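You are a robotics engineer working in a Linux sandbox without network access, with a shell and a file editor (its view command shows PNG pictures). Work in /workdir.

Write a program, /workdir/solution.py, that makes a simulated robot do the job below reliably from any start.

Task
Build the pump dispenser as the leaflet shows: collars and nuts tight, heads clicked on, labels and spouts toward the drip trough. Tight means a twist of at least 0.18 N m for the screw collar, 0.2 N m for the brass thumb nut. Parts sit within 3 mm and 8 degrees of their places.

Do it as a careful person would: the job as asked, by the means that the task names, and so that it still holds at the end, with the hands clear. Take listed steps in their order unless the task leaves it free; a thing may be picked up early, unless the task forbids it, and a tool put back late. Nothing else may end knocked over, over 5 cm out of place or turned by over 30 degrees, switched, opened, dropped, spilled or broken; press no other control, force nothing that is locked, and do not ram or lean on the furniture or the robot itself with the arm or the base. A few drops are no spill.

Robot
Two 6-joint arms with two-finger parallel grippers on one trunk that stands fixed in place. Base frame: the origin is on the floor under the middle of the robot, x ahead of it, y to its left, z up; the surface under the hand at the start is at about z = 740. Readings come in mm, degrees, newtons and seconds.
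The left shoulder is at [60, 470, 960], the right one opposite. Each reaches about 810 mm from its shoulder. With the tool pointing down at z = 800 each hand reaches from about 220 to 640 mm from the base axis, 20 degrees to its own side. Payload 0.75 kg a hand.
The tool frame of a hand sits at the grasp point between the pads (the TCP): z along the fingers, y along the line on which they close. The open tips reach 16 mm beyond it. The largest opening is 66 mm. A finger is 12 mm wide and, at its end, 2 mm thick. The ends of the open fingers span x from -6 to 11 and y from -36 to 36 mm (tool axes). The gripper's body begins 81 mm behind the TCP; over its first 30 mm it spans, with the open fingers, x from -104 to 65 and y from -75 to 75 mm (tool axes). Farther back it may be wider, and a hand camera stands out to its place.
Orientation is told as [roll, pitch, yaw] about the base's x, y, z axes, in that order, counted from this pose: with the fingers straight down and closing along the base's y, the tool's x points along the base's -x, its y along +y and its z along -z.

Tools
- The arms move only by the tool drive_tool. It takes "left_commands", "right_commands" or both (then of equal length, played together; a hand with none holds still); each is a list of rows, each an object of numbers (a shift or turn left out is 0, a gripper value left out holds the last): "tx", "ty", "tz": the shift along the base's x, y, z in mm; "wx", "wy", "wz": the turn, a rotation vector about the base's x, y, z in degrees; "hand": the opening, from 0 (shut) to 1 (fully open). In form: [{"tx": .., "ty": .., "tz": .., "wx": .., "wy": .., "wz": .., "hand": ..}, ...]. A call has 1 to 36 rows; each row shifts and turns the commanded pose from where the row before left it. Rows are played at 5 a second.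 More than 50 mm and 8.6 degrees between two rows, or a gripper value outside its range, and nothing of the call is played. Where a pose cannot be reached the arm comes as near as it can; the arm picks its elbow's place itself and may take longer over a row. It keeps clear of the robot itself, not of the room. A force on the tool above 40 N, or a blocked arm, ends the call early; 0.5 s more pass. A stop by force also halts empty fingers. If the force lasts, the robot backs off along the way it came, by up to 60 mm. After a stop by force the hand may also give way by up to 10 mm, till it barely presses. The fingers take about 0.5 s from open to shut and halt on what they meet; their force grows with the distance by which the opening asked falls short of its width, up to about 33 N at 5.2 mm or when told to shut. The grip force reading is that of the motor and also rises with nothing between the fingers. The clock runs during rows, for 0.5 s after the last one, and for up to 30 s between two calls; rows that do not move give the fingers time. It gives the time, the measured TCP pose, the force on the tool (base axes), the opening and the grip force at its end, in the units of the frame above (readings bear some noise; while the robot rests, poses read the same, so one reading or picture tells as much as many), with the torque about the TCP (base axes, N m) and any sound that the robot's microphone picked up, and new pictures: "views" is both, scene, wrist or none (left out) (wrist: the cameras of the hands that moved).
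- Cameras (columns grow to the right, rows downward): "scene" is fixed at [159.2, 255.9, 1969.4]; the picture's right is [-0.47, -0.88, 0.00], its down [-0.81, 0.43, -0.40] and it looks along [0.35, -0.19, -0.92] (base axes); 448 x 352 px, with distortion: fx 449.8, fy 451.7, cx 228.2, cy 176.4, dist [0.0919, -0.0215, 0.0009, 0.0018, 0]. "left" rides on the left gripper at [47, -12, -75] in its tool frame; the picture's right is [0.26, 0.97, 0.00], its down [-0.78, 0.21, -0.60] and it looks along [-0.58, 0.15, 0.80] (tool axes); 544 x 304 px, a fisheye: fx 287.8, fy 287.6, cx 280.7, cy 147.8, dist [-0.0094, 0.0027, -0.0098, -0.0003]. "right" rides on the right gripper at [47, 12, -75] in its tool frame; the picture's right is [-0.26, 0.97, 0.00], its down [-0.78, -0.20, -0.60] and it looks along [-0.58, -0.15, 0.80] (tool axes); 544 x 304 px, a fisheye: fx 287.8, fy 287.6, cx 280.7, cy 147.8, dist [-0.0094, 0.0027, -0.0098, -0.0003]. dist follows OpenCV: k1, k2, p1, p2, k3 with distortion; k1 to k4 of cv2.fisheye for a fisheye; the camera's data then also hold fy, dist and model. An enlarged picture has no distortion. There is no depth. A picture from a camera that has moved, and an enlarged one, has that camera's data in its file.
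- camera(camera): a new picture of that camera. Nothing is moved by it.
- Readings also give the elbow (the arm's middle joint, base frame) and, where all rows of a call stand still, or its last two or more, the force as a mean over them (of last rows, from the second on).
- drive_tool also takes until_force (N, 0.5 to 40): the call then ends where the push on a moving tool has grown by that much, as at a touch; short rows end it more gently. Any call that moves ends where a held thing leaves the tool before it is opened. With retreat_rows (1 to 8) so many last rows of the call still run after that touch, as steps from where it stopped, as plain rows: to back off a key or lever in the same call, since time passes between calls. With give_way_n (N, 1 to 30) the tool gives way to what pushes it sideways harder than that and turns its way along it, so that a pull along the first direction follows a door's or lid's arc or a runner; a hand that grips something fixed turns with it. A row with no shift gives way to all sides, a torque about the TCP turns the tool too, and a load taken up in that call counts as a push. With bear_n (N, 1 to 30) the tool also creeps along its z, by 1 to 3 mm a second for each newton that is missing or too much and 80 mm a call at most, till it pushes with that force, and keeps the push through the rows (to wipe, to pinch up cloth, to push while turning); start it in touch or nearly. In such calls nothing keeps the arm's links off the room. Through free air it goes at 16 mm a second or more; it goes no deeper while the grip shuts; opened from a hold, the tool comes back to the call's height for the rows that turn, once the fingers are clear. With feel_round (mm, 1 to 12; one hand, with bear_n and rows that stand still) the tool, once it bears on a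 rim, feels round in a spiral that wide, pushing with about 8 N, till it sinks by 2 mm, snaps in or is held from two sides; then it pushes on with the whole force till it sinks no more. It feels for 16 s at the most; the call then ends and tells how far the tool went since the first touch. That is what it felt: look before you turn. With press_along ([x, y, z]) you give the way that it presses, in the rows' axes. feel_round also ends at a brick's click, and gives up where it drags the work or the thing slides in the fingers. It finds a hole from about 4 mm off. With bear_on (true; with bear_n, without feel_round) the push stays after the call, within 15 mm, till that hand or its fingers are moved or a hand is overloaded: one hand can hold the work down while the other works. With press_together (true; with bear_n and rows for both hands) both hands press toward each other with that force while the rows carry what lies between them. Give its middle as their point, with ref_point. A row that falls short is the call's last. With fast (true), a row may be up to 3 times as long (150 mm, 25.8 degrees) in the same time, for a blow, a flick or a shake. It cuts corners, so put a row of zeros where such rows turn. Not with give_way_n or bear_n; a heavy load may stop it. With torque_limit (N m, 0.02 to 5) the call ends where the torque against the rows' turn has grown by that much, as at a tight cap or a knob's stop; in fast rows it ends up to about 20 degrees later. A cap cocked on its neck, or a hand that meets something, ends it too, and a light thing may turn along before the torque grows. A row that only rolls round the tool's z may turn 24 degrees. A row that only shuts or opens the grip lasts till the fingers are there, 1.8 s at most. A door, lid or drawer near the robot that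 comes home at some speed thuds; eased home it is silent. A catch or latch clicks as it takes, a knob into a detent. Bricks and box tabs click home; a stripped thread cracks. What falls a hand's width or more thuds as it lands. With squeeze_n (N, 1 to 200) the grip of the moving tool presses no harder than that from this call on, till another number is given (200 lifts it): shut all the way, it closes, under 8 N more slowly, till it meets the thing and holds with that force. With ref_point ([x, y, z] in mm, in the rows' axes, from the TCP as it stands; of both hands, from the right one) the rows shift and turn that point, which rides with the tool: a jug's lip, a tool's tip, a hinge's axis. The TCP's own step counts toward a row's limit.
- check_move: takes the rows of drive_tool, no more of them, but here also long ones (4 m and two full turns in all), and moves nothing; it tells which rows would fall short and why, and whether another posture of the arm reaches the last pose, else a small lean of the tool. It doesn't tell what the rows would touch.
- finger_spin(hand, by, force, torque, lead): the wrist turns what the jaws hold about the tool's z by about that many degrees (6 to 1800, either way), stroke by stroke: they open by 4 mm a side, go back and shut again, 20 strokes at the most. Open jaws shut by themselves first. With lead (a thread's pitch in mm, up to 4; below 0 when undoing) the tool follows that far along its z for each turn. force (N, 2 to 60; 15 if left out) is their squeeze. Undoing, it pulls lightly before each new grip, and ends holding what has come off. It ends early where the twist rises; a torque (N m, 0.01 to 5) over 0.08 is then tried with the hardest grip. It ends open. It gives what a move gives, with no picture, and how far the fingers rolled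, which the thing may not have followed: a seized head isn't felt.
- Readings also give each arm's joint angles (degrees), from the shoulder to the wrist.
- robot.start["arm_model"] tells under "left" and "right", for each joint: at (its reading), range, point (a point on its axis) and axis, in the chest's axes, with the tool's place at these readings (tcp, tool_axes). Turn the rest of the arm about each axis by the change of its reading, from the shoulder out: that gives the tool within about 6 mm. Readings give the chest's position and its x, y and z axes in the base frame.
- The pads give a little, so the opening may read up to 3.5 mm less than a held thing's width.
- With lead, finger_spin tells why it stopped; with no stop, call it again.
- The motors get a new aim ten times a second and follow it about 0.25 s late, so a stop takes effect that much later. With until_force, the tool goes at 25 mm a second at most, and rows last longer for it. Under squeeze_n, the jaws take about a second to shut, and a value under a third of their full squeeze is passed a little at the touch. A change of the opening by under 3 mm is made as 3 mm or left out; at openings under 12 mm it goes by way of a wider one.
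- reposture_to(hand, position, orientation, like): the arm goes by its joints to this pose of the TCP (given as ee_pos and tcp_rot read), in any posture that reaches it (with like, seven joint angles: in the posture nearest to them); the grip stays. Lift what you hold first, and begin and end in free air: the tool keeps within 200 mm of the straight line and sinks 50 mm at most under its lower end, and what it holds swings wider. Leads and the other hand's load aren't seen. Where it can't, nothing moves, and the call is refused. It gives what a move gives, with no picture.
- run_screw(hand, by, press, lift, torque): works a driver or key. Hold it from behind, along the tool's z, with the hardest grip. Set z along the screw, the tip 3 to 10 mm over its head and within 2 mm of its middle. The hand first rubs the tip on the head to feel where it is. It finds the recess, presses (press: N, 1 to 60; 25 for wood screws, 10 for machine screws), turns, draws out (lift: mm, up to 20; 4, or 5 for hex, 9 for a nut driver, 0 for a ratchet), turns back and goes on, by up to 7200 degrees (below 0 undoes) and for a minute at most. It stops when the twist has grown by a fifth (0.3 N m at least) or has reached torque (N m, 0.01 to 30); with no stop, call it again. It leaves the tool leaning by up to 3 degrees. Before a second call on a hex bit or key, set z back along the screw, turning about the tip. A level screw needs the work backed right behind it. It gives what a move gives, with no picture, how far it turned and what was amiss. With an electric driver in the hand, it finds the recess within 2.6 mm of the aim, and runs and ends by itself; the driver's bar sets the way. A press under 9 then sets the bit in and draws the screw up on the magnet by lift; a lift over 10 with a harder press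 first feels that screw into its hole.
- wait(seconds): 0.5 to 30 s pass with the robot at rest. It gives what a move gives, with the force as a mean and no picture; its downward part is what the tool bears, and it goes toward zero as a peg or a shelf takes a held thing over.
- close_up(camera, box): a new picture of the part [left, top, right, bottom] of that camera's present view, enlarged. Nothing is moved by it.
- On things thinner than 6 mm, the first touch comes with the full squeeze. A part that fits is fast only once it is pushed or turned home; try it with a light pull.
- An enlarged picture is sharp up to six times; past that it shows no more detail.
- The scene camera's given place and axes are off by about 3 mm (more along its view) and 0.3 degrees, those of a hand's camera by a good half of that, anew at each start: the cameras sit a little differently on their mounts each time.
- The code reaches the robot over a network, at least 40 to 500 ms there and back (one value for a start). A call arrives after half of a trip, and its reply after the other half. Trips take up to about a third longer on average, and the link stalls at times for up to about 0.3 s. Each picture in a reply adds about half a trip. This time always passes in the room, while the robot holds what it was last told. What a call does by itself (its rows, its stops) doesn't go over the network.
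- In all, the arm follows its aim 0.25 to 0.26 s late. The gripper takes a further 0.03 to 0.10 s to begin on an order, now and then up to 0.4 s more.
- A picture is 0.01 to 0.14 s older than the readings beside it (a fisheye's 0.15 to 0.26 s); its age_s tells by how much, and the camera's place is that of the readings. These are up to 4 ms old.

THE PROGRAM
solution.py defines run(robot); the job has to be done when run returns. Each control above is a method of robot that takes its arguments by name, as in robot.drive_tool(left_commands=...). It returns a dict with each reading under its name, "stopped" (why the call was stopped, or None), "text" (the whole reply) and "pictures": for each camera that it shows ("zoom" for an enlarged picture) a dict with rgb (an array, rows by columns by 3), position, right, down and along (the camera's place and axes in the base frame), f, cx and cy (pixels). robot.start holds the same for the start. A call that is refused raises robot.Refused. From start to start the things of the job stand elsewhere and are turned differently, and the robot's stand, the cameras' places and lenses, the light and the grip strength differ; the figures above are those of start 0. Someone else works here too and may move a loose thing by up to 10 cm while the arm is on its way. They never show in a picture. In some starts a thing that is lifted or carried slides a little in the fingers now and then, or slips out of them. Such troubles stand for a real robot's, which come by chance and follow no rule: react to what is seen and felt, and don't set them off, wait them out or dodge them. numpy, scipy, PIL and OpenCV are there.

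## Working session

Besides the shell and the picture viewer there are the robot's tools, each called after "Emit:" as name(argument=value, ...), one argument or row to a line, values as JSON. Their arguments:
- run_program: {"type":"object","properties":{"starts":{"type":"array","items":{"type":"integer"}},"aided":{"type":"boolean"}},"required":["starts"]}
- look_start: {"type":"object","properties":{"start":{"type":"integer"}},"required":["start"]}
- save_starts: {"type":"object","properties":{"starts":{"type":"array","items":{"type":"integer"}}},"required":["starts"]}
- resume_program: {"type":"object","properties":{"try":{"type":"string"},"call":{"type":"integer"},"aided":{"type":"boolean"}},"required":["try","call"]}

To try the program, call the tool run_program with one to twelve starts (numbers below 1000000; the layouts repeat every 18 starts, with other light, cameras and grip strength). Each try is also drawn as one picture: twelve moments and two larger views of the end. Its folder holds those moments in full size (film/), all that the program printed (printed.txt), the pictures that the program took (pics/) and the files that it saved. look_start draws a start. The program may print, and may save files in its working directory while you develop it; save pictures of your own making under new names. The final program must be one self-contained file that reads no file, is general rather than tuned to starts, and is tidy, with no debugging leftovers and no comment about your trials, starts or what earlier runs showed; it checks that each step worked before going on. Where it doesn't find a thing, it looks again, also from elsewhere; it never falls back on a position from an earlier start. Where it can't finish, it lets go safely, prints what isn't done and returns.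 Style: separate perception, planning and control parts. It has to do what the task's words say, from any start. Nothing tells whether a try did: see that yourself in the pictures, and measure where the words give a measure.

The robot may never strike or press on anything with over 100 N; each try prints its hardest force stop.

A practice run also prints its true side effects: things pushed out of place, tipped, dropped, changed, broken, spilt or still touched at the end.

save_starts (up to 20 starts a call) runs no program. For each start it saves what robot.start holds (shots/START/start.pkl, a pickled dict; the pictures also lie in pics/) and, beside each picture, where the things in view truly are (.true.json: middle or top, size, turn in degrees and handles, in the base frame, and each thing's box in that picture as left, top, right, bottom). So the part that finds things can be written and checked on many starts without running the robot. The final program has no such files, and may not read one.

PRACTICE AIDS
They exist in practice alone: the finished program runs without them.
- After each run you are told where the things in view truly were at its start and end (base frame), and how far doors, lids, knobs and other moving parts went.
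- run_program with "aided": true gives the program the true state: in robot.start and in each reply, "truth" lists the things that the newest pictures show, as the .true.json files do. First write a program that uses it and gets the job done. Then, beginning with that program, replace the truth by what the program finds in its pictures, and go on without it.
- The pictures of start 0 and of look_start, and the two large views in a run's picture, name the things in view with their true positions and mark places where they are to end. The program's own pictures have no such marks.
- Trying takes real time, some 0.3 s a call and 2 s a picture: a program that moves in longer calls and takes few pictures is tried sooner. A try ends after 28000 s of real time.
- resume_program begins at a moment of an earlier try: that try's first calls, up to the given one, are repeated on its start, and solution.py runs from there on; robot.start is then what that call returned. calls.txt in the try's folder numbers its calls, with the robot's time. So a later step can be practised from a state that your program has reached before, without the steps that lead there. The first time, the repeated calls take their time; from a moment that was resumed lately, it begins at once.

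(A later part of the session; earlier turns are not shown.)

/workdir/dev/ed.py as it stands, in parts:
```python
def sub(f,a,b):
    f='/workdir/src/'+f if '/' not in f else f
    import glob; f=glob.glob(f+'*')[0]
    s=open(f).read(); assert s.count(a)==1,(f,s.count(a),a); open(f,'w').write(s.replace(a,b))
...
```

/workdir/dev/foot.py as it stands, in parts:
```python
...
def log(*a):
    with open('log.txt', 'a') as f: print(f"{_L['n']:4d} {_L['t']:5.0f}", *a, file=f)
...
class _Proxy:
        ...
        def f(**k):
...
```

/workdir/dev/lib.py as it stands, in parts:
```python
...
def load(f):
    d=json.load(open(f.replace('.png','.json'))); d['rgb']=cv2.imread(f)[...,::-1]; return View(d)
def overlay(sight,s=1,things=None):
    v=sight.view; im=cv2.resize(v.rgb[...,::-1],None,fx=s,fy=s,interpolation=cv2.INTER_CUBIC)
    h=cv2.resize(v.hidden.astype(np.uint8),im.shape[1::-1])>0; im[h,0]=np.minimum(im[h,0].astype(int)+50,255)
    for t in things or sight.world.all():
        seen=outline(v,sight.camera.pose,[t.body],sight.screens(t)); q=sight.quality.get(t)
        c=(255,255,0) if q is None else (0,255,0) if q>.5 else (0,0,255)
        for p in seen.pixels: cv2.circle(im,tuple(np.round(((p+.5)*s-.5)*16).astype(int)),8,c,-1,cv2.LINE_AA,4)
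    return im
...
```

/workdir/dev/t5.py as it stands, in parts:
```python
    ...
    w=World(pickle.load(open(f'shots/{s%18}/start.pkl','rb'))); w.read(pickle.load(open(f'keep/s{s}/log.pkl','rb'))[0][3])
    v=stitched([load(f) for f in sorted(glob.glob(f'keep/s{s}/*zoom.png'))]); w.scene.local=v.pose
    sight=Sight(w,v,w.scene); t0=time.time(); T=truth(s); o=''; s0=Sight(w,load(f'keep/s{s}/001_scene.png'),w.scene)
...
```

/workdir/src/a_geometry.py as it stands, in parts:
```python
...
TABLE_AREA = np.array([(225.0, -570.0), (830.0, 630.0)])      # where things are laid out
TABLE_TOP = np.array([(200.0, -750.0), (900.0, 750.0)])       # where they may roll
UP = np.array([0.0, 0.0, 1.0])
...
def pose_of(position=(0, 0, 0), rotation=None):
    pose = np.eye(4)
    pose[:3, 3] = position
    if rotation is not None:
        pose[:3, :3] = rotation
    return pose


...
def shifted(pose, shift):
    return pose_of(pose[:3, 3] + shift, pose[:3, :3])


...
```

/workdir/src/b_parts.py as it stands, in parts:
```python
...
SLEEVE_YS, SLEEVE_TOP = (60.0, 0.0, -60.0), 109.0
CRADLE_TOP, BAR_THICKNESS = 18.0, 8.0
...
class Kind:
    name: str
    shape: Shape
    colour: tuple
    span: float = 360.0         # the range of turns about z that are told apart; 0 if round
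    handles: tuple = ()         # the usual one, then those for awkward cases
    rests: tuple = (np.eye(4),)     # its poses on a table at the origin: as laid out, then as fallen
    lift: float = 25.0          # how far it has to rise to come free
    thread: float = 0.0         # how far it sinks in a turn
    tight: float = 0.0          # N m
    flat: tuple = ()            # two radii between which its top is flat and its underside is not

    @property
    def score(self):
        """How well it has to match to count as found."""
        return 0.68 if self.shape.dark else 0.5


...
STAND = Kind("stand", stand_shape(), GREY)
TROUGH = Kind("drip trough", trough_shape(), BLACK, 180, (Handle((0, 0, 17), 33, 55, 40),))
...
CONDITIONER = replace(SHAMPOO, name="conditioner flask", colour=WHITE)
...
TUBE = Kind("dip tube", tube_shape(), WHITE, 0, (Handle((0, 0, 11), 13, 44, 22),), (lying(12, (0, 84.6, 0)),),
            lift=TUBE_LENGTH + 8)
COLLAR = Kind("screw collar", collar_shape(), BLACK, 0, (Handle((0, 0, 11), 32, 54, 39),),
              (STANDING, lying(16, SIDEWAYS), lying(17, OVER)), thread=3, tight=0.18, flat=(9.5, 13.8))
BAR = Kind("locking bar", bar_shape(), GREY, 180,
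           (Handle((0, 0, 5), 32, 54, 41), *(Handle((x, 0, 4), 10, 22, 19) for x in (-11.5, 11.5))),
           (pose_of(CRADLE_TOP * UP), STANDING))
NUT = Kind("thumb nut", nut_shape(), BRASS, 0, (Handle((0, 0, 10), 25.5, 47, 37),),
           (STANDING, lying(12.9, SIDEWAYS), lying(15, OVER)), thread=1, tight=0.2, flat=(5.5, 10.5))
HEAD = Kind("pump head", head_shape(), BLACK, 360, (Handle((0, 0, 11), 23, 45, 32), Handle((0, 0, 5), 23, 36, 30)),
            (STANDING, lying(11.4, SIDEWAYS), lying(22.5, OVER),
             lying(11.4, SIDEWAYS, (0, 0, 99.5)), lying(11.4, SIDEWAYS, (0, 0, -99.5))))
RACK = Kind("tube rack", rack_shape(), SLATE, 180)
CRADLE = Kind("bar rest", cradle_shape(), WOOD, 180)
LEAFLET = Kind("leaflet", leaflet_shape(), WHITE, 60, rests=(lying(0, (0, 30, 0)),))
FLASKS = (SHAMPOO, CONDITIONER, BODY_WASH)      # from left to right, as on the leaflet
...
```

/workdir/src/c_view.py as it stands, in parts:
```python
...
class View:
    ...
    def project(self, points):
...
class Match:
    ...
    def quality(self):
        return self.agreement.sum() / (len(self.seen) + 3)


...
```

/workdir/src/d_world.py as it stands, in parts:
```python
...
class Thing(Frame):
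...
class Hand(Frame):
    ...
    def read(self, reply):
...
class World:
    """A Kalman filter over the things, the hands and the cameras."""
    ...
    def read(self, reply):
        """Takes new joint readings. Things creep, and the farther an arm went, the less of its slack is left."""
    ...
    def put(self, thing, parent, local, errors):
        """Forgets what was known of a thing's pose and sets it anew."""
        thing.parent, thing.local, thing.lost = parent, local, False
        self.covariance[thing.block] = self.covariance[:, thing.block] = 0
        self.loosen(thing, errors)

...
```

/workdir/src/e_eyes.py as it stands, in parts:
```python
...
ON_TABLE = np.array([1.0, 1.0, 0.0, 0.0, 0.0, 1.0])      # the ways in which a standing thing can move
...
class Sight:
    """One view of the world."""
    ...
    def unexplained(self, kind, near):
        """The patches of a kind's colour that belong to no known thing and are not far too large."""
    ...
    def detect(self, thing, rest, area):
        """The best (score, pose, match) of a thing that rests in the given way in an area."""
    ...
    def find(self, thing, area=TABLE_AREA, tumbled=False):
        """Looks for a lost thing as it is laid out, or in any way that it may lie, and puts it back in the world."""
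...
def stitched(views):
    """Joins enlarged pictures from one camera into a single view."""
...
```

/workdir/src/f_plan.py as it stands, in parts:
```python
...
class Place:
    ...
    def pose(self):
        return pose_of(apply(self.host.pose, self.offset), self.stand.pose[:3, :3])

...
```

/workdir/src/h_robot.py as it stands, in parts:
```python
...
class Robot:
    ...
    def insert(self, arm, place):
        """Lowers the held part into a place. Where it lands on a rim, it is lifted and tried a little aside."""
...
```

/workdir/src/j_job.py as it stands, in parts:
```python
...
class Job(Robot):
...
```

```bash
cd /workdir && cat src/j_job.py; cat dev/foot.py; cat dev/mk.py
```

```text
# ======================================================================================
# The job
# ======================================================================================

class Job(Robot):
    LAID_OUT = (STAND, SHAMPOO, BODY_WASH, RACK, BAR, CONDITIONER, TROUGH) + 3 * (HEAD,) + 3 * (COLLAR,) + 2 * (NUT,)

    def __init__(self, robot):
        super().__init__(robot)
        self.leaflet, self.cradle = Thing(self.world, LEAFLET), Thing(self.world, CRADLE)
        self.laid_out = [Thing(self.world, kind) for kind in self.LAID_OUT]
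        self.tubes = [Thing(self.world, TUBE) for _ in SLEEVE_YS]
        self.stand, self.rack, self.bar = (self.laid_out[self.LAID_OUT.index(kind)] for kind in (STAND, RACK, BAR))
        self.builder = self.arms[BUILDER]
        self.places = leaflet_places(self.stand)

    def take_stock(self):
        """Finds all things, and calibrates each hand against them."""
        world = self.world
        for arm in self.arms.values():
            arm.get_in_step()
        self.clear_view(TABLE_AREA)
        if self.leaflet.lost:
            overview = Sight(world, View(self.robot.camera(camera="scene")["pictures"]["scene"]), world.scene)
            overview.find(self.leaflet, TABLE_AREA + [(300, 0), (150, 0)])
        if not self.locate(self.laid_out):
            raise Setback("not found: " + ", ".join(thing.kind.name for thing in self.laid_out if thing.lost))
        world.put(self.cradle, None, shifted(self.bar.pose, -CRADLE_TOP * UP), 3 * ON_TABLE)
        for tube, y in zip(self.tubes, SLEEVE_YS):
            world.put(tube, self.rack, pose_of((0, y, SLEEVE_TOP)), (1.5, 1.5, 0.3, 0.5, 0.5, 0.1))
        for side, thing in (("right", self.bar), ("left", self.stand)):
            sight = self.peer_at(thing.position + (-60, 0, 0), thing, side=side)
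            (sight or self.arms[side].sight()).calibrate()

    def bring_stand(self, leeway=-4.0):
        """Clears the way and drags the stand until the builder reaches all of it."""
        for _ in range(20):
            if beyond_reach(self.stand.pose) < leeway:
                return
            legs = stand_route(self.world, self.stand)
            drag = legs and plan_drag(self.world, self.stand, legs[0])
            if not drag:
                break
            rooms = drag_room(self.stand, drag, legs)
            blocking = in_the_way(self.world, self.stand, *rooms)
            if not blocking:
                self.drag(self.stand, drag)
            elif not any(self.shift(thing, np.vstack(rooms)) for thing in blocking):
                break
            self.recover()
        raise Setback("the stand cannot be brought into reach")

    def plan_fit(self, place, thing):
        return plan_carry(self.world, self.builder.hand, thing, place.pose, place.rims[0] + 12, True)

    def fetch(self, place):
        """Has the builder pick up a part for a place, after those out of its reach or fallen were set up for it."""
        parts = [place.thing] if place.thing else [thing for thing in self.world.all(place.kind) if not thing.fitted]
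        for thing in 5 * parts:
            if self.plan_fit(place, thing).cost == np.inf and self.shift(thing):
                self.recover()
        if place.kind in FLASKS:
            self.read_label(parts[0])
        carry = min((self.plan_fit(place, thing) for thing in parts), key=lambda carry: carry.cost)
        if carry.cost == np.inf:
            raise Setback(f"no {place.kind.name} can be taken to its place")
        self.pick(carry)

    def take_hold(self, place):
        """Grips a part that is in its place already, and turns it to face the right way."""
        carry = self.plan_fit(place, place.thing)
        if carry.cost == np.inf:
            raise Setback(f"the {place.kind.name} cannot be gripped in its place")
        arm = self.grasp(carry)
        back = twist_about(place.thing.position, place.miss(place.thing) * (0, 0, 0, 0, 0, -1))
        arm.go(back @ arm.hand.pose, push=TOUCH)
        place.thing.local = spun(place.thing.local, yaw_of(back))

    def fit(self, place):
        """One part of the leaflet. After a setback, it goes on from where the part has got to."""
        self.bring_stand(leeway=12)
        thing = place.thing = next(filter(place.bears, self.world.all(place.kind)), None)
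        if not (thing and place.seats(thing) and (place.fast or not place.proud)):
            self.builder.heard = ""
            if thing and place.proud and place.holds(thing):
                self.take_hold(place)
            else:
                self.fetch(place)
                self.insert(self.builder, place)
            self.fasten(place)
        self.check(place)

    def fasten(self, place):
        """Screws or presses the gripped part home, if it needs that, and lets go of it."""
        arm, thing = self.builder, place.thing
        thing.fitted = True
        try:
            if place.proud and not place.fast:
                place.fast = Screwing(arm, place).run() if place.kind.thread else snaps_on(arm)
        finally:
            self.release(arm, thing)
            self.world.loosen(self.stand, 0.5 * ON_TABLE)
        if place.kind is HEAD:
            self.world.loosen(thing, (0, 0, 5, 0, 0, 0))
            if not place.fast and arm.look(thing, self.stand).confirms(thing):
                place.fast = press_with_fingertips(arm, thing)

    def check(self, place):
        """Sees that a part sits right: from where the hand is, or else from elsewhere."""
        thing = place.thing
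        if not (self.builder.look(thing, self.stand).confirms(thing) and place.seats(thing)):
            self.world.loosen(thing, (2, 2, 3, 3, 3, 4))
            sight = self.peer_at(thing.grip_point, thing, self.stand, azimuth=yaw_of(self.stand.pose))
            thing.lost = not (sight and sight.confirms(thing))
            self.recover()
        if place.kind in FLASKS and place.holds(thing):
            self.read_label(thing)
        if not place.seats(thing):
            raise Setback(f"the {place.kind.name} does not sit right")
        if place.kind.thread and not place.fast:
            raise Setback(f"the {place.kind.name} does not get tight")
        place.done = thing.fitted = True

    def inspect(self):
        """A last look from the front; a head that has been turned since it was fitted is turned back."""
        heads = [place for place in self.places if place.kind is HEAD]
        for place in heads:
            self.world.loosen(place.thing, (0, 0, 0, 0, 0, 6))
        self.peer_at(heads[1].thing.position, *(place.thing for place in heads), azimuth=yaw_of(self.stand.pose))
        for place in heads:
            place.done = place.seats(place.thing)
            if not place.done:
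                self.fit(place)

    def put_away(self, arm):
        """Frees a hand: a tube goes back into the rack, anything else onto the table."""
        thing = arm.hand.held
        if thing.kind is TUBE:
            self.insert(arm, free_sleeve(self.world, self.rack))
            self.release(arm, thing)
        else:
            self.set_down(arm, itertools.islice(free_spots(self.world, arm.hand, thing), 20))

    def recover(self):
        """Finds what has been lost, and frees the hands."""
        for thing in 2 * (self.laid_out + self.tubes):
            if thing.lost and not self.search_for(thing):
                raise Setback(f"the {thing.kind.name} cannot be found")
        for arm in self.arms.values():
            if arm.hand.held:
                self.put_away(arm)

    def steps(self):
        fits = [functools.partial(self.fit, place) for place in self.places]
        return [self.take_stock, self.bring_stand, *fits, self.inspect]

    def attempt(self, step, tries=7):
        """Does a step, trying again after each setback."""
        for left in reversed(range(tries)):
            try:
                if step != self.take_stock:
                    self.recover()
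                return step()
            except Setback as setback:
                if not left:
                    raise
                print(f"Trying again, as {setback}.")

    def wind_up(self):
        """Lets go of what is held, takes the hands clear and tells what is left undone."""
        for arm in self.arms.values():
            with contextlib.suppress(Setback):
                if arm.hand.held:
                    self.put_away(arm)
            with contextlib.suppress(Setback):
                arm.rest()
        undone = [place.kind.name for place in self.places if not place.done]
        print("Not done: " + ", ".join(undone) + "." if undone else "The dispenser is built.")


def run(robot):
    job = Job(robot)
    try:
        for step in job.steps():
            job.attempt(step)
    except Setback as setback:
        print(f"Giving up, as {setback}.")
    finally:
        job.wind_up()

# ---------------------------------------------------------------- development harness
import pickle, time, os, traceback
np.set_printoptions(suppress=True, linewidth=200, precision=1)
_L = dict(n=0, t=0, job=None, step=0, truth=None)
os.makedirs('ov', exist_ok=True); os.makedirs('ck', exist_ok=True)
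def log(*a):
    with open('log.txt', 'a') as f: print(f"{_L['n']:4d} {_L['t']:5.0f}", *a, file=f)
def short(t): return t.kind.name.split()[0 if t.kind in FLASKS else -1][:5]
class _Proxy:
    def __init__(s, r): s._r = r; s.start = r.start; s.Refused = r.Refused
    def __getattr__(s, name):
        def f(**k):
            try: r = getattr(s._r, name)(**k)
            except s.Refused as e: log('REFUSED', name, e); raise
            _L['n'] += 1; _L['t'] = r.get('time', _L['t']); _L['last'] = r if 'time' in r else _L.get('last')
            if r.get('truth'): _L['truth'] = r['truth']
            with open('replies.pkl', 'ab') as o: pickle.dump((_L['n'], name, k, {a: b for a, b in r.items() if a != 'pictures'}), o)
            extra = [l for l in r['text'].split('\n') if l and not l.startswith(('left_', 'right_', 'time', 'chest', 'left joints', 'right joints', 'stops so', 'truth'))]
            if extra and name not in ('camera', 'close_up'): log('  >', name, {a: b for a, b in k.items() if 'comm' not in a and name != 'reposture_to'} or '', ' | '.join(extra)[:330])
            return r
        return f
_G = {k: v for k, v in globals().items() if isinstance(v, Kind) or isinstance(v, type) and v.__module__ == Kind.__module__}
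class _P(pickle.Pickler):
    def persistent_id(s, o):
        if isinstance(o, _Proxy): return 'robot'
        if isinstance(o, (Kind, type)): return next((k for k, v in _G.items() if v is o), None)
def checkpoint(name, *args):
    with open(f"ck/{_L['n']}.pkl", 'wb') as f: _P(f).dump((_L['job'], _L['step'], name, args))
def hook(cls, name, before=None, after=None):
    old = getattr(cls, name, None)
    if old is None: return
    def new(s, *a, **k):
        x = before(s, *a, **k) if before else None
        r = old(s, *a, **k)
        if after: after(s, r, x, *a, **k)
        return r
    setattr(cls, name, new)
def _overlay(sight, s=2):
    v = sight.view; im = cv2.resize(v.rgb[..., ::-1], None, fx=s, fy=s, interpolation=cv2.INTER_CUBIC)
    for t, q in sight.quality.items():
        if t.lost: continue
        seen = outline(v, sight.camera.pose, [t.body], sight.screens(t))
        for p in seen.pixels: cv2.circle(im, tuple(np.round(((p + .5) * s - .5) * 16).astype(int)), 12, (0, 255, 0) if q > .5 else (0, 0, 255), -1, cv2.LINE_AA, 4)
    cv2.imwrite(f"ov/{_L['n']:03d}.jpg", im)
def _pre(s, *w):
    ov, s.world.overview = s.world.overview, None; lab, s.view.lab = s.view.lab, None
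    with open(f"ck/s{_L['n']}.pkl", 'wb') as f: _P(f).dump((s, w))
    s.world.overview, s.view.lab = ov, lab
    return time.process_time(), {t: inverse(s.camera.pose) @ t.pose for t in w}
def _post(s, r, x, *w):
    o = ''
    for t in dict.fromkeys(w):
        d = twist_between(s.camera.pose @ x[1][t], t.pose)
        o += f" {short(t)} {s.quality.get(t, -1):.2f} d{np.linalg.norm(d[:3]):.1f}/{np.linalg.norm(d[3:]):.1f}"
    log(f'  look {time.process_time() - x[0]:.1f}s', o, '|', ' '.join(f'{short(t)[:3]}{q * 100:.0f}' for t, q in s.quality.items() if t not in w)); _overlay(s)
hook(Sight, 'track', _pre, _post)
hook(Sight, 'find', None, lambda s, r, x, t, *a, **k: (log('  find', short(t), r and f'{s.quality[t]:.2f}', t.position.round(), round(yaw_of(t.pose)), round(tilt_of(t.pose))) if _L['step'] or not r else 0, _overlay(s, 1)))
hook(Sight, 'recall', None, lambda s, r, x, t: log('  recall', short(t), r, round(s.quality.get(t, -1), 2)) if t in s.quality else 0)
hook(Sight, 'calibrate', lambda s: s.camera.local, lambda s, r, x: log('  mount', twist_between(x, s.camera.local)))
def _went(s, r, x, postures, pace=45, opening=None, push=None, **k):
    free = push is None
    e = twist_between(tool_pose(s.side, postures[-1]), tool_pose(s.side, s.hand.joints)); d = np.linalg.norm(s.hand.position - x)
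    log(f"  move {s.side[0]} {d:.0f}{'' if free else ' touch'} err", e, '' if free else _L['last'][s.side + '_ft_force'], '' if free else f'tw {s.hand.twist:.2f}')
hook(Arm, 'follow', lambda s, *a, **k: s.hand.position, _went)
hook(Arm, 'set_opening', None, lambda s, r, x, o, *a, **k: log('  opening', o, *a, s.hand.opening, _L['last'][s.side + '_gripper_force']))
hook(Robot, 'pick', lambda s, c: log('PICK', c.hand.side, short(c.thing), c.thing.position.round(), f'cost {c.cost:.1f} tilt {180 - tilt_of(c.grip):.0f}'))
hook(Robot, 'set_down', lambda s, a, p: a.hand.held, lambda s, r, x, a, p: log('SETDOWN', x.position[:2], 'LOST' if x.lost else ''))
hook(Robot, 'drag', lambda s, st, d: log('DRAG', d.hand.side, st.position, round(yaw_of(st.pose)), d.shift, f'tilt {180 - tilt_of(d.hook):.0f} y {d.hook[1, 3]:.0f}'), lambda s, r, x, st, d: log('  stand', st.position, round(yaw_of(st.pose)), round(beyond_reach(st.pose))))
hook(Setback, '__init__', lambda s, *a: log('SETBACK', *a))
def _off(place, thing): return place.miss(thing)
hook(Place, 'miss', None, lambda s, r, x, t: log('  miss', r, _tr(s)) if traceback.extract_stack()[-3].name != '_off' else 0)
hook(Robot, 'insert', lambda s, a, p: (log('INSERT', short(p), 'ck'), checkpoint('_ins', a, p)))
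Job._ins = lambda s, a, p: (s.insert(a, p), s.fasten(p), s.check(p))
Job._fin = lambda s, p: (s.fasten(p), s.check(p))
Job.parts = property(lambda s: s.laid_out + s.tubes)
hook(Job, 'fasten', lambda s, p: (log('FINISH', short(p), 'ck', _off(p, p.thing)[:3]), checkpoint('_fin', p)))
hook(Job, 'recover', lambda s: (log('RECOVER ck', [short(t) for t in s.parts if t.lost]), checkpoint(None)) if any(t.lost or t.parent in s.world.hands.values() for t in s.parts) else 0)
hook(Robot, 'read_label', lambda s, f: yaw_of(f.pose), lambda s, r, x, f: log('  label', short(f), round(x), '->', round(yaw_of(f.pose))))
def _fatal(s, *a):
    if 'cannot be found' in a[0] or 'not found' in a[0]: raise RuntimeError(a[0])
hook(Setback, '__init__', None, lambda s, r, x, *a: _fatal(s, *a))
def _tr(place):
    c = [t for t in _L['truth'] or [] if place.kind.name in t['name'] and np.linalg.norm(t['centre'][:2] - place.pose[:2, 3]) < 35]
    return f"T {c[0]['foot_top_z'][0]:.0f} y{c[0]['yaw']:.0f} t{c[0]['tilt']:.0f}" if c else ''
def _truth(place):
    T = {}
    for t in _L['truth'] or []: T.setdefault(t['name'], []).append(t)
    st = T.get('dispenser stand')
    if st:
        P = inverse(upright(*st[0]['centre'][:2], yaw=st[0]['yaw'] + 90))
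        for n in T:
            if place.kind.name in n: log('  truth', [(apply(P, t['centre'])[:2].round(1).tolist(), t['foot_top_z'], round(wrap(t['yaw'] - st[0]['yaw']))) for t in T[n] if np.linalg.norm(apply(P, t['centre'])[:2]) < 125])
def run(robot):
    robot = _Proxy(robot); name = None
    if CFG.get('resume'):
        class U(pickle.Unpickler):
            def persistent_load(s, k): return robot if k == 'robot' else _G[k]
        job, first, name, args = U(open(CFG['resume'], 'rb')).load(); _L['n'] = CFG['call']; _L['last'] = robot.start
        for p, q in zip(job.places, leaflet_places(job.stand)): p.offset, p.rims, p.proud = q.offset, q.rims, q.proud
        log('resumed; drift', [np.abs(np.delete(robot.start[h + '_joint angles'], 2) - job.world.hands[h].joints).max().round(2) for h in SIDES]); job.world.read(robot.start)
    else: job, first = Job(robot), 0
    _L['job'] = job
    try:
        for i, step in enumerate(job.steps()):
            if i < first or i in CFG.get('skip', ()): continue
            _L['step'] = i; log('STEP', i, 'ck'); checkpoint(None)
            if i > CFG.get('until', 99): break
            if name and i == first:
                try: getattr(job, name)(*args); step = None
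                except Setback:
                    if CFG.get('strict'): raise
            if step: job.attempt(step) if hasattr(job, 'attempt') and not CFG.get('strict') else step()
            if 2 <= i < 2 + len(job.places): p = job.places[i - 2]; log('DONE', short(p), _off(p, p.thing)); _truth(p)
    except Exception as e:
        log(traceback.format_exc()[-700:] if not isinstance(e, Setback) else 'GAVE UP'); print('FAILED', repr(e))
    if hasattr(job, 'wind_up') and 'until' not in CFG: job.wind_up()
    log('END', *[f'{h.side} {h.calibration}' for h in job.world.hands.values()])
# mk.py final | mk.py [resume=folder:call] [until=n] [skip=a,b] [strict=1] [extra=file]
import sys,glob
src=''.join(open(f).read() for f in sorted(glob.glob('/workdir/src/*.py')))
if sys.argv[1:]==['final']: open('/workdir/solution.py','w').write(src.rstrip()+'\n'); sys.exit()
c=dict(a.split('=') for a in sys.argv[1:]); extra=open(c.pop('extra')).read() if 'extra' in c else ''
if 'resume' in c: f,n=c['resume'].split(':'); c['resume']=glob.glob(f'/workdir/runs/{f}*')[0]+f'/ck/{n}.pkl'; c['call']=int(n); open(c['resume'])
if 'until' in c: c['until']=int(c['until'])
if 'skip' in c: c['skip']=[int(x) for x in c['skip'].split(',')]
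s=src+f'CFG={c!r}\n'+open('/workdir/dev/foot.py').read()+extra; compile(s,'s','exec'); open('/workdir/solution.py','w').write(s)
```

```bash
cd /workdir && ls keep keep/s18 dev && cat dev/lib.py && nproc && free -g
```

```text
dev:
G.pkl
G2.pkl
cams.pkl
dims.txt
ed.py
errfit.py
fake.py
fing.py
fing2.py
fk
foot.py
geo.py
hs.py
jerr.py
kin0.py
kreg.py
lg
lib.py
m2.py
mk.py
montage.py
ov
pano.py
rp.py
t1.py
t2.py
t20.py
t21.py
t22.py
t23.py
t24.py
t3.py
t4.py
t5.py
t6.py
t7.py
t8.py
tab.py
tw.py
x0.py
x1.py
x2.py
x3.py
x4.py
x5.py
xl.py

keep:
r003
r004
r005
r006_2
r006_9
r007
r021
r022
s18
s19
s20
s21
s22
s23
s24
s25
s26
s27
s28
s29
s30
s31
s32
s33
s34
s35
src_v5
src_v6

keep/s18:
000_left.json
000_left.png
000_right.json
000_right.png
000_scene.json
000_scene.png
001_scene.json
001_scene.png
002_zoom.json
002_zoom.png
003_zoom.json
003_zoom.png
004_zoom.json
004_zoom.png
005_zoom.json
005_zoom.png
006_zoom.json
006_zoom.png
007_zoom.json
007_zoom.png
008_zoom.json
008_zoom.png
009_zoom.json
009_zoom.png
found.pkl
log.pkl
import sys,json,glob,pickle,time,os
for _f in sorted(glob.glob('/workdir/src/[a-y]_*.py')): exec(compile(open(_f).read(),_f,'exec'))
sys.path.insert(0,'/workdir/dev'); from montage import montage
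np.set_printoptions(suppress=True,linewidth=200,precision=2)
def load(f):
    d=json.load(open(f.replace('.png','.json'))); d['rgb']=cv2.imread(f)[...,::-1]; return View(d)
def overlay(sight,s=1,things=None):
    v=sight.view; im=cv2.resize(v.rgb[...,::-1],None,fx=s,fy=s,interpolation=cv2.INTER_CUBIC)
    h=cv2.resize(v.hidden.astype(np.uint8),im.shape[1::-1])>0; im[h,0]=np.minimum(im[h,0].astype(int)+50,255)
    for t in things or sight.world.all():
        seen=outline(v,sight.camera.pose,[t.body],sight.screens(t)); q=sight.quality.get(t)
        c=(255,255,0) if q is None else (0,255,0) if q>.5 else (0,0,255)
        for p in seen.pixels: cv2.circle(im,tuple(np.round(((p+.5)*s-.5)*16).astype(int)),8,c,-1,cv2.LINE_AA,4)
    return im
def truth(s):
    th={}
    for c in ('scene','left','right'):
        for t in json.load(open(f'/workdir/shots/{s%18}/pics/000_{c}.true.json'))['things']: th[(t['name'],tuple(t['centre']))]=t
    out=[]
    for t in th.values():
        P=upright(*t['centre'][:2],t['foot_top_z'][0],t['yaw']+90)
        if 'head' in t['name']: P=P@pose_of((18.5,0,0))
        out.append((t['name'],P))
    return out

_G = {k: v for k, v in globals().items() if isinstance(v, Kind) or isinstance(v, type) and v.__module__ == Kind.__module__}
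class _U(pickle.Unpickler):
    def persistent_load(s, k): return None if k == 'robot' else _G[k]
def rundir(run): return sorted(glob.glob(f'/workdir/runs/{run}*'))[-1]
def sight_at(run, n):
    s, w = _U(open(f'{rundir(run)}/ck/s{n}.pkl', 'rb')).load()
    s.view.lab = cv2.GaussianBlur(cv2.cvtColor(s.view.rgb.astype(np.float32) / 255, cv2.COLOR_RGB2Lab), (0, 0), 0.7)
    return s, w
def sight_numbers(run): return sorted(int(f.split('/s')[-1][:-4]) for f in glob.glob(rundir(run) + '/ck/s*.pkl'))
def replies(run):
    R = {}
    with open(rundir(run) + '/replies.pkl', 'rb') as f:
        while True:
            try: x = pickle.load(f); R[x[0]] = x[3]
            except EOFError: return R
def topview(world, im=None, col=None):
    im = np.full((330, 640, 3), 255, np.uint8) if im is None else im
    P = lambda p: (int((650 - p[1]) / 2), int((850 - p[0]) / 2))
    for h in SIDES:
        for r in (540, 700): cv2.circle(im, P(shoulder(h)), r // 2, (200, 220, 200), 1)
    cv2.rectangle(im, P(TABLE_AREA[0]), P(TABLE_AREA[1]), (180, 180, 180))
    for t in world.all():
        for p in t.skin: cv2.circle(im, P(p), 0, col or {SHAMPOO: (0, 120, 255), BODY_WASH: (0, 150, 0), NUT: (0, 180, 220), STAND: (200, 0, 0), BAR: (0, 0, 200)}.get(t.kind, (0, 0, 0)), 1)
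    return im
def replay(run, a, b, each):
    """re-tracks the recorded pictures from checkpoint a to call b"""
    job, first, name, args = _U(open(f'{rundir(run)}/ck/{a}.pkl', 'rb')).load(); R = replies(run); ns = set(sight_numbers(run))
    for n in range(a + 1, b + 1):
        if n in ns:
            s, w = sight_at(run, n); w = [job.world.things[s.world.things.index(t)] for t in w]
            s2 = Sight(job.world, s.view, job.world.frames[s.world.frames.index(s.camera)]); each(n, s2, w, job, args)
        elif 'left_ee_pos' in R[n]: job.world.read(R[n])
2
               total        used        free      shared  buff/cache   available
Mem:               3           0           3           0           0           3
Swap:              0           0           0
```

```bash
cd /workdir && ls -lt dev | head -20; cat dev/t24.py | head -40; python - <<'E'
import pickle
d=pickle.load(open('keep/s18/found.pkl','rb')); print(type(d), d if len(str(d))<1500 else str(d)[:1500])
d=pickle.load(open('keep/s18/log.pkl','rb')); print(type(d), len(d), str(d)[:600])
E
grep -l 'keep/s' dev/*.py
```

```text
total 9088
-rw-r--r-- 1 agent agent     857 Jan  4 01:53 tw.py
-rw-r--r-- 1 agent agent     868 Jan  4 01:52 t24.py
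-rw-r--r-- 1 agent agent     600 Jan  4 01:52 t23.py
-rw-r--r-- 1 agent agent    3304 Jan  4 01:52 lib.py
-rw-r--r-- 1 agent agent    1052 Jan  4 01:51 t22.py
-rw-r--r-- 1 agent agent     966 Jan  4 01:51 t21.py
-rw-r--r-- 1 agent agent     779 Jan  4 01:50 t20.py
-rw-r--r-- 1 agent agent     638 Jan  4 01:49 hs.py
-rw-r--r-- 1 agent agent    4766 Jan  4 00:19 fake.py
-rw-r--r-- 1 agent agent    8394 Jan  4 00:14 foot.py
-rw-r--r-- 1 agent agent    1600 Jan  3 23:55 x5.py
-rw-r--r-- 1 agent agent     970 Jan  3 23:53 x4.py
-rw-r--r-- 1 agent agent     205 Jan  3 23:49 x3.py
-rw-r--r-- 1 agent agent     223 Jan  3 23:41 x2.py
-rwxr-xr-x 1 agent agent     517 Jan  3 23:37 fk
-rw-r--r-- 1 agent agent    1554 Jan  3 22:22 t8.py
-rw-r--r-- 1 agent agent    1957 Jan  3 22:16 x1.py
-rw-r--r-- 1 agent agent     231 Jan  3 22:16 rp.py
-rwxr-xr-x 1 agent agent     773 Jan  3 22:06 ov
exec(open('/workdir/dev/lib.py').read())
ims=[]
IN={984,1010,1020,1027,1066,1088,1149}; OUT={981,1005,1017,1030,1037,1040,1043,1046,1111,1118,1125,1128,1133,1136,1139}
def each(n,s,w,job,args):
    p=args[1]; s.track(*w); sd=np.sqrt(np.diag(job.world.doubt(w[0],p.host,w[0].position))); m=p.miss(w[0]); H=w[0].parent
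    if n+1 in IN|OUT: print(n,(H.pose[:3,:3].T@(m[:3]*(1,1,0)))[:2].round(1),m[2].round(1),'IN ' if n+1 in IN else '   ','sd',sd[:3].round(1),' '.join(f'{t.kind.name[-3:]}{q*100:.0f}' for t,q in s.quality.items() if t in w))
    if n in show: ims.append(overlay(s,6,w[::2])[150:1050,1400:1950])
show=(1002,1083,1106)
replay('022_start46',972,984,each);replay('022_start46',1000,1046,each);replay('022_start46',1081,1088,each);replay('022_start46',1104,1149,each)
cv2.imwrite('view/a.png',np.hstack([(255*(i/255.)**.6).astype(np.uint8) for i in ims]))
<class 'list'> [('leaflet', array([[ 8.63355652e-01, -3.69817103e-02,  5.03238881e-01,
         7.37463560e+02],
       [ 3.23506774e-02,  9.99315627e-01,  1.79363345e-02,
        -8.18131931e+01],
       [-5.03557794e-01,  7.94682939e-04,  8.63961178e-01,
         7.40368195e+02],
       [ 0.00000000e+00,  0.00000000e+00,  0.00000000e+00,
         1.00000000e+00]])), ('stand', array([[ 9.95914604e-01, -9.02949086e-02, -9.64961201e-04,
         5.68202718e+02],
       [ 9.02942124e-02,  9.95914858e-01, -7.42314339e-04,
         5.70795313e+01],
       [ 1.02804640e-03,  6.52151279e-04,  9.99999259e-01,
         7.39976256e+02],
       [ 0.00000000e+00,  0.00000000e+00,  0.00000000e+00,
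         1.00000000e+00]])), ('shampoo flask', array([[-9.29453807e-01, -3.68938500e-01,  6.13392692e-05,
         5.07567704e+02],
       [ 3.68938494e-01, -9.29453807e-01, -9.23722430e-05,
         2.47624160e+02],
       [ 9.10916940e-05, -6.32253153e-05,  9.99999994e-01,
         7.39995855e+02],
       [ 0.00000000e+00,  0.00000000e+00,  0.00000000e+00,
         1.00000000e+00]])), ('body wash flask', array([[ 9.98496150e-01,  5.48216687e-02,  1.53743016e-04,
         5.85529188e+02],
       [-5.48216551e-02,  9.98496158e-01, -9.13231040e-05,
         3.00127383e+02],
       [-1.58518296e-04,  8.27573211e-05,  9.99999984e-01,
         7.39996265e+02],
       [ 0.00000000e+00,  0.00000000e+00,  0.00000000e+00,
         1.00000000e+00]])), ('tube rack', array([[ 9.96898754e-01, -7.86938545e-02,  3.88936027
<class 'list'> 9 [(1, 'drive_tool', {'left_commands': [{'tx': -5.179521121821892, 'ty': -4.484601314079896, 'tz': 6.323704707139655, 'wx': 0.1284582549779032, 'wy': -0.06997861874959466, 'wz': 0.07112699059937057}, {'tx': -4.767769053587529, 'ty': -4.7118431464217565, 'tz': 6.671233532388328, 'wx': 0.13978846289688848, 'wy': -0.16050232753576665, 'wz': 0.003483009656377778}, {'tx': -4.859866329431156, 'ty': -4.802042373088625, 'tz': 6.451957104862231, 'wx': 0.13972673094113944, 'wy': -0.16056226997091014, 'wz': 0.0031190840422149636}, {'tx': -4.9473651124387175, 'ty': -4.887723293497629, 'tz': 6.23008698219621
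dev/fake.py
dev/pano.py
dev/t4.py
dev/t5.py
dev/t6.py
dev/t7.py
```

```bash
cd /workdir && cat dev/t7.py; cat dev/fake.py; cat dev/fk
```

```text
exec(open('/workdir/dev/lib.py').read())
for n,s in enumerate([19,33,34,31,21,25]):
    w=World(pickle.load(open(f'shots/{s%18}/start.pkl','rb'))); w.read(pickle.load(open(f'keep/s{s}/log.pkl','rb'))[0][3])
    v=load(f'keep/s{s}/001_scene.png'); w.scene.local=v.pose
    sight=Sight(w,v,w.scene); t=Thing(w,LEAFLET,None,np.eye(4),np.ones(6)); t.lost=True; sight.find(t,TABLE_AREA+[(300,0),(150,0)])
    im=overlay(sight)
    for p in sight.project(apply(t.pose,LEAFLET.shape.core)): cv2.circle(im,tuple(p.astype(int)),1,(0,0,255))
    cv2.imwrite(f'view/m{n}.png',im)
# kinematic stand-in for the robot: tests planning and paths with perfect knowledge
exec(open('/workdir/dev/lib.py').read())
import traceback
class Fake:
    class Refused(Exception): pass
    def __init__(s,n):
        s.start=pickle.load(open(f'/workdir/shots/{n%18}/start.pkl','rb')); s.t=0; s.calls=0
        s.q={h:np.delete(s.start[h+'_joint angles'],2) for h in SIDES}; s.cmd={h:tool_pose(h,s.q[h]) for h in SIDES}; s.w={h:66. for h in SIDES}; s.g=Give(); s.notes=[]
    def reply(s):
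        r=dict(stopped=None,text='',time=s.t); s.calls+=1
        for h in SIDES:
            P=tool_pose(h,s.q[h]); r[h+'_ee_pos']=P[:3,3]; r[h+'_tcp_rot']=Rotation.from_matrix(P[:3,:3]@TOOL_DOWN).as_euler('xyz',degrees=True); r[h+'_width']=s.w[h]; r[h+'_torque']=r[h+'_ft_force']=np.zeros(3); r[h+'_joint angles']=np.insert(s.q[h],2,0)
        return r
    def step(s,h):
        a=joints_for(h,s.cmd[h])
        if a[2]<13 or a[1]>70 or abs(a[5])>175 or a[4]<8 or a[4]>126: s.notes.append(f'LIMIT {a.round()}')
        a=a+s.g.expected(gravity_load(h,s.q[h]),np.zeros(6)); s.q[h]=np.clip(s.q[h],a-s.g.terms[:,2],a+s.g.terms[:,2])
    def drive_tool(s,**k):
        for h in SIDES:
            rows=k.get(h+'_commands')
            if not rows: continue
            s.t+=len(rows)*.2+.7; w=s.job.world; hand=w.hands[h]; worst=(99,)
            skins=[(t,t.skin) for t in w.all() if t is not hand.held]
            for r in rows:
                tw=np.array([r.get(x,0) for x in Arm.ROW_KEYS]); assert np.linalg.norm(tw[:3])<50 and np.linalg.norm(tw[3:])<(25.8 if k.get('fast') else 8.6)
                s.cmd[h]=twist_about(s.cmd[h][:3,3],tw)@s.cmd[h]; s.step(h); P=tool_pose(h,s.q[h])
                if 'hand' in r:
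                    near=[t for t in w.all() if t.handle and np.linalg.norm(t.grip_point-apply(P,PAD))<8]
                    s.w[h]=max(r['hand']*66,near[0].handle.width-1 if near else 0)
                for t,sk in skins:
                    if np.linalg.norm(t.position-P[:3,3])<450 and (not t.handle or np.linalg.norm(t.grip_point-apply(P,PAD))>25) and not(t.kind is STAND and s.w[h]<1):
                        worst=min(worst,(round(clearance(P,s.w[h],sk),1),t.kind.name))
            if worst[0]<4: s.notes.append(f'{worst[1]} {worst[0]}')
        return s.reply()
    def reposture_to(s,hand,position,orientation,like):
        s.cmd[hand]=pose_of(position,Rotation.from_euler('xyz',orientation,degrees=True).as_matrix()@TOOL_DOWN); s.step(hand); s.t+=1.2; return s.reply()
    def camera(s,camera): return s.start
class Stub:
    def confirms(s,t): return True
    def calibrate(s): pass
    def printed(s,f,face): return abs(wrap(yaw_of(f.pose)+face))<45
    def track(s,*a,**k): return s
Arm.sight=lambda s:Stub()
def trace(cls,name,f):
    old=getattr(cls,name)
    def new(s,*a,**k):
        print(' ',f(s,*a),end='')
        try: return old(s,*a,**k)
        finally:
            if s.robot.notes: print(' !',list(dict.fromkeys(s.robot.notes))[:3],end=''); s.robot.notes.clear()
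    setattr(cls,name,new)
trace(Robot,'pick',lambda s,c:f'{c.hand.side[0].upper()}:{c.thing.kind.name.split()[0 if c.thing.kind in FLASKS else -1][:4]}({c.cost:.1f} t{180-tilt_of(c.grip):.0f})')
trace(Robot,'set_down',lambda s,a,p:'>')
trace(Robot,'drag',lambda s,st,d:f'DRAG {d.hand.side} c{d.cost:.1f} y{d.hook[1,3]:.0f} t{180-tilt_of(d.hook):.0f} {d.shift[:2].round()}')
trace(Robot,'insert',lambda s,*a:'')
trace(Robot,'peer_at',lambda s,*a:'o')
Screwing.run=lambda s:(s.turn(0),setattr(s.thing,'local',shifted(s.thing.local,-s.place.miss(s.thing)[2]*UP)),s.wind_back(),s.turn(320),True)[-1]
def snaps_on(arm):
    h=min(arm.world.all(HEAD),key=lambda t:np.linalg.norm(t.position-arm.hand.position)); h.local=shifted(h.local,-2.5*UP); return True
def main(n):
    found=pickle.load(open(f'/workdir/keep/s{18+n%18}/found.pkl','rb'))
    if n%18==13: found+=[('screw collar',upright(333,-133)),('screw collar',upright(340,-281)),('thumb nut',upright(400,-380))]
    def find(sight,t,area=None):
        i=[a for a,_ in found].index(t.kind.name); r.job.world.put(t,None,found.pop(i)[1],np.ones(6)*.1); return True
    Sight.find=find; Robot.locate=lambda s,things,area=None:all([find(None,t) for t in things])
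    r=Fake(n); r.job=j=Job(r); t0=time.time(); print('==',n,end='')
    for h in j.world.hands.values(): j.world.covariance[h.joint_block,h.joint_block]*=1e-6
    try:
        for i,st in enumerate(j.steps()):
            st()
            if i==0: im=topview(j.world,col=(200,200,200))
    except Setback as e: print(' SETBACK',e)
    cv2.imwrite(f'/tmp/top{n}.png',topview(j.world,im)); globals()['J']=j
    print(f'\n   sim {r.t:.0f}s calls {r.calls} cpu {time.time()-t0:.0f}s')
if __name__=='__main__':
    for n in map(int,sys.argv[1:]): main(n)
#!/bin/bash
# planning test on all layouts, brief output
cd /workdir; export OMP_NUM_THREADS=1; (python dev/fake.py 0 1 2 3 4 5 6 7 8 > /tmp/f1.txt 2>&1 & python dev/fake.py 9 10 11 12 13 14 15 16 17 > /tmp/f2.txt 2>&1; wait)
cat /tmp/f1.txt /tmp/f2.txt | tr -d '\n' | sed "s/==/\n/g" | sed "s/  */ /g; s/ t0)/)/g; s/[LR]:[a-z]*([0-2]\.[0-9]\( t[12].\)\?)//g; s/ [>o]//g; s/'stand [0-9.]*',\?//g; s/! \[ *\]//g; s/L:tube([23]\.. t..)//g; s/L:trou(5..)//; s/! \['stand -2.4'\]//; s/calls.*//; s/  */ /g" | cut -c1-400
```

```bash
cd /workdir && cat > dev/t30.py <<'E'
exec(open('/workdir/dev/lib.py').read())
for s in map(int,sys.argv[1:]):
    w=World(pickle.load(open(f'shots/{s%18}/start.pkl','rb'))); w.read(pickle.load(open(f'keep/s{s}/log.pkl','rb'))[0][3])
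    v=load(f'keep/s{s}/001_scene.png'); w.scene.local=v.pose
    t=Thing(w,LEAFLET); sg=Sight(w,v,w.scene); sg.find(t,TABLE_AREA+[(300,0),(150,0)]); o=f'{s} leaf {sg.quality.get(t,0):.2f}'
    sight=Sight(w,stitched([load(f) for f in sorted(glob.glob(f'keep/s{s}/*zoom.png'))]),w.scene)
    T=[Thing(w,k) for k in Job.LAID_OUT]
    for t in T: sight.find(t); o+=f' {t.kind.name.split()[0 if t.kind in FLASKS else -1][:3]}{sight.quality.get(t,0)*100:.0f}'
    rack=T[3]; bar=T[4]
    w.put(Thing(w,CRADLE),None,shifted(bar.pose,-CRADLE_TOP*UP),3*ON_TABLE)
    for y in SLEEVE_YS: w.put(Thing(w,TUBE),rack,pose_of((0,y,SLEEVE_TOP)),np.ones(6))
    o+=' | false'
    for k in (STAND,RACK,BAR,TROUGH,CONDITIONER,TUBE,HEAD,COLLAR,NUT):
        t=Thing(w,k); o+=f' {k.name.split()[0 if k in FLASKS else -1][:3]}{100*max(sight.detect(t,r,TABLE_TOP)[0] for r in k.rests):.0f}'
    print(o,flush=True)
E
export OMP_NUM_THREADS=1; time (python dev/t30.py 18 19 20 21 22 23 24 25 26 > /tmp/a.txt & python dev/t30.py 27 28 29 30 31 32 33 34 35 > /tmp/b.txt; wait); cat /tmp/a.txt /tmp/b.txt
```

```text
18 leaf 0.79 sta69 sha75 bod81 rac73 bar76 con78 tro89 hea95 hea95 hea95 col94 col93 col92 nut81 nut75 | false sta0 rac0 bar0 tro74 con0 tub0 hea44 col44 nut0
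19 leaf 0.81 sta74 sha85 bod82 rac60 bar82 con85 tro94 hea96 hea94 hea94 col94 col94 col93 nut68 nut66 | false sta0 rac0 bar0 tro92 con0 tub0 hea34 col39 nut0
20 leaf 0.85 sta56 sha71 bod77 rac67 bar89 con68 tro82 hea95 hea95 hea95 col95 col91 col94 nut71 nut70 | false sta25 rac14 bar29 tro45 con14 tub29 hea45 col42 nut0
21 leaf 0.71 sta71 sha86 bod82 rac63 bar73 con90 tro90 hea95 hea94 hea92 col93 col93 col92 nut68 nut66 | false sta0 rac0 bar0 tro66 con0 tub0 hea36 col47 nut0
22 leaf 0.94 sta70 sha81 bod79 rac64 bar81 con79 tro85 hea95 hea94 hea94 col93 col93 col94 nut73 nut68 | false sta0 rac0 bar0 tro72 con0 tub0 hea66 col51 nut0
23 leaf 0.76 sta55 sha76 bod71 rac70 bar81 con79 tro82 hea93 hea95 hea95 col92 col93 col92 nut89 nut82 | false sta12 rac0 bar37 tro73 con52 tub29 hea57 col50 nut0
24 leaf 0.75 sta68 sha78 bod75 rac73 bar74 con78 tro91 hea95 hea93 hea95 col92 col91 col91 nut85 nut80 | false sta0 rac0 bar0 tro0 con15 tub50 hea2 col0 nut0
25 leaf 0.73 sta69 sha83 bod83 rac64 bar75 con82 tro95 hea95 hea93 hea93 col94 col91 col93 nut74 nut62 | false sta0 rac0 bar0 tro51 con0 tub0 hea40 col46 nut0
26 leaf 0.73 sta72 sha83 bod85 rac65 bar76 con77 tro93 hea96 hea94 hea95 col94 col94 col91 nut88 nut76 | false sta0 rac0 bar0 tro84 con0 tub0 hea46 col36 nut0
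27 leaf 0.78 sta71 sha73 bod75 rac66 bar75 con64 tro81 hea93 hea93 hea92 col88 col89 col87 nut72 nut67 | false sta20 rac0 bar35 tro35 con0 tub0 hea51 col19 nut0
28 leaf 0.75 sta71 sha90 bod81 rac69 bar74 con81 tro88 hea93 hea94 hea95 col94 col94 col94 nut75 nut70 | false sta0 rac0 bar0 tro0 con0 tub0 hea0 col0 nut0
29 leaf 0.92 sta65 sha91 bod82 rac68 bar93 con85 tro91 hea95 hea96 hea95 col94 col94 col94 nut70 nut53 | false sta0 rac0 bar0 tro67 con0 tub0 hea58 col47 nut0
30 leaf 0.94 sta64 sha86 bod89 rac57 bar77 con85 tro79 hea94 hea91 hea90 col93 col91 col93 nut75 nut66 | false sta25 rac0 bar35 tro81 con0 tub0 hea58 col43 nut0
31 leaf 0.79 sta71 sha78 bod67 rac69 bar91 con74 tro83 hea91 hea93 hea91 col86 col0 col0 nut68 nut0 | false sta26 rac9 bar36 tro49 con21 tub31 hea64 col40 nut0
32 leaf 0.72 sta67 sha81 bod79 rac67 bar80 con77 tro77 hea95 hea93 hea95 col92 col93 col96 nut73 nut71 | false sta0 rac0 bar27 tro59 con0 tub0 hea34 col31 nut0
33 leaf 0.92 sta69 sha85 bod80 rac68 bar75 con78 tro70 hea92 hea93 hea92 col90 col93 col92 nut65 nut63 | false sta0 rac0 bar0 tro84 con0 tub0 hea44 col49 nut0
34 leaf 0.80 sta60 sha80 bod84 rac73 bar72 con82 tro83 hea93 hea94 hea94 col90 col90 col94 nut74 nut55 | false sta0 rac0 bar0 tro49 con0 tub0 hea38 col36 nut0
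35 leaf 0.75 sta71 sha79 bod79 rac71 bar75 con81 tro90 hea95 hea95 hea96 col94 col93 col93 nut82 nut79 | false sta0 rac0 bar56 tro83 con43 tub0 hea57 col48 nut0
real	1m5.225s
user	2m2.336s
sys	0m1.168s
```

```bash
cd /workdir && cat > dev/t31.py <<'E'
exec(open('/workdir/dev/lib.py').read())
def stock(s):
    w=World(pickle.load(open(f'shots/{s%18}/start.pkl','rb'))); w.read(pickle.load(open(f'keep/s{s}/log.pkl','rb'))[0][3])
    v=load(f'keep/s{s}/001_scene.png'); w.scene.local=v.pose
    t=Thing(w,LEAFLET); sg=Sight(w,v,w.scene); sg.find(t,TABLE_AREA+[(300,0),(150,0)])
    sight=Sight(w,stitched([load(f) for f in sorted(glob.glob(f'keep/s{s}/*zoom.png'))]),w.scene)
    T=[Thing(w,k) for k in Job.LAID_OUT]
    for t in T: sight.find(t)
    w.put(Thing(w,CRADLE),None,shifted(T[4].pose,-CRADLE_TOP*UP),3*ON_TABLE)
    for y in SLEEVE_YS: w.put(Thing(w,TUBE),T[3],pose_of((0,y,SLEEVE_TOP)),np.ones(6))
    return w,sight,T
if __name__=='__main__':
  ims=[]
  for s,k in ((19,TROUGH),(26,TROUGH),(33,TROUGH),(30,TROUGH),(18,TROUGH),(35,BAR),(22,HEAD),(23,CONDITIONER)):
    w,sight,T=stock(s); t=Thing(w,k); sc,pose,f=max((sight.detect(t,r,TABLE_TOP) for r in k.rests),key=lambda x:x[0]); print(s,sc,pose[:3,3],len(f.seen))
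    m=sight.unexplained(k,(500,0,740)); w.put(t,None,pose,np.ones(6)); im=overlay(sight,1,[t]); im[m,2]=np.minimum(im[m,2].astype(int)+70,255); c=sight.project(pose[:3,3]).astype(int); im=np.pad(im,((200,200),(200,200),(0,0)))
    ims.append(im[c[1]+50:c[1]+350,c[0]+50:c[0]+350])
  cv2.imwrite('view/a.png',np.vstack([np.hstack(ims[:4]),np.hstack(ims[4:])]))
E
python dev/t31.py
```

```text
19 0.9228629319200616 [ 770.18 -691.83  740.  ] 36
26 0.8365494891488672 [402.48 752.32 740.  ] 40
33 0.8417760909499138 [ 797.92 -679.83  740.  ] 34
30 0.8083740271743919 [ 559.02 -678.55  740.  ] 60
18 0.736666688058905 [699.53 770.32 740.  ] 23
35 0.5612681253990495 [846.96 -58.26 758.  ] 233
22 0.6630481402197981 [ 301.28 -702.58  751.4 ] 33
23 0.519581716127981 [ 794.28 -103.94  761.99] 127
```

View /workdir/view/a.png

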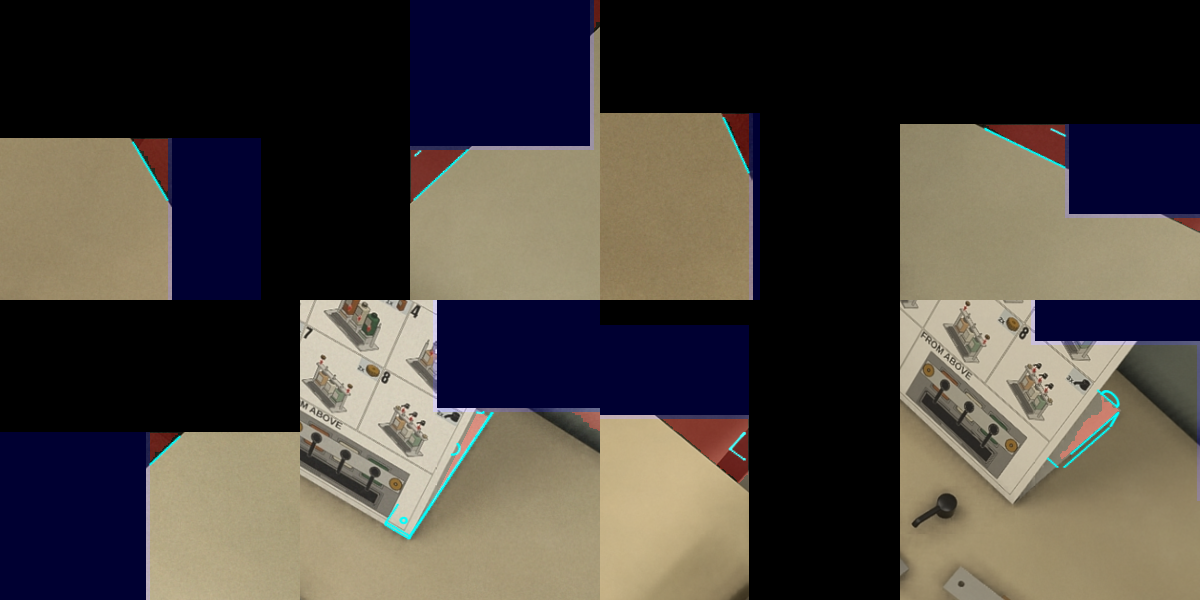

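```bash
cd /workdir && cat dev/ed.py && python - <<'E'
import sys; sys.path.insert(0,'dev')
from ed import *
sub('b','''    flat: tuple = ()            # two radii between which its top is flat and its underside is not

    @property
    def score(self):
        """How well it has to match to count as found."""
        return 0.68 if self.shape.dark else 0.5
''','''    flat: tuple = ()            # two radii between which its top is flat and its underside is not
    score: float = 0.5          # how well it has to match to count as found
''')
E
```

```text
def sub(f,a,b):
    f='/workdir/src/'+f if '/' not in f else f
    import glob; f=glob.glob(f+'*')[0]
    s=open(f).read(); assert s.count(a)==1,(f,s.count(a),a); open(f,'w').write(s.replace(a,b))
def between(f,a,b,new):
    import glob; f=glob.glob('/workdir/src/'+f+'*')[0]
    s=open(f).read(); assert s.count(a)==1,(f,s.count(a),a); i=s.index(a); j=s.index(b,i+1) if b else len(s); open(f,'w').write(s[:i]+new+s[j:])
```

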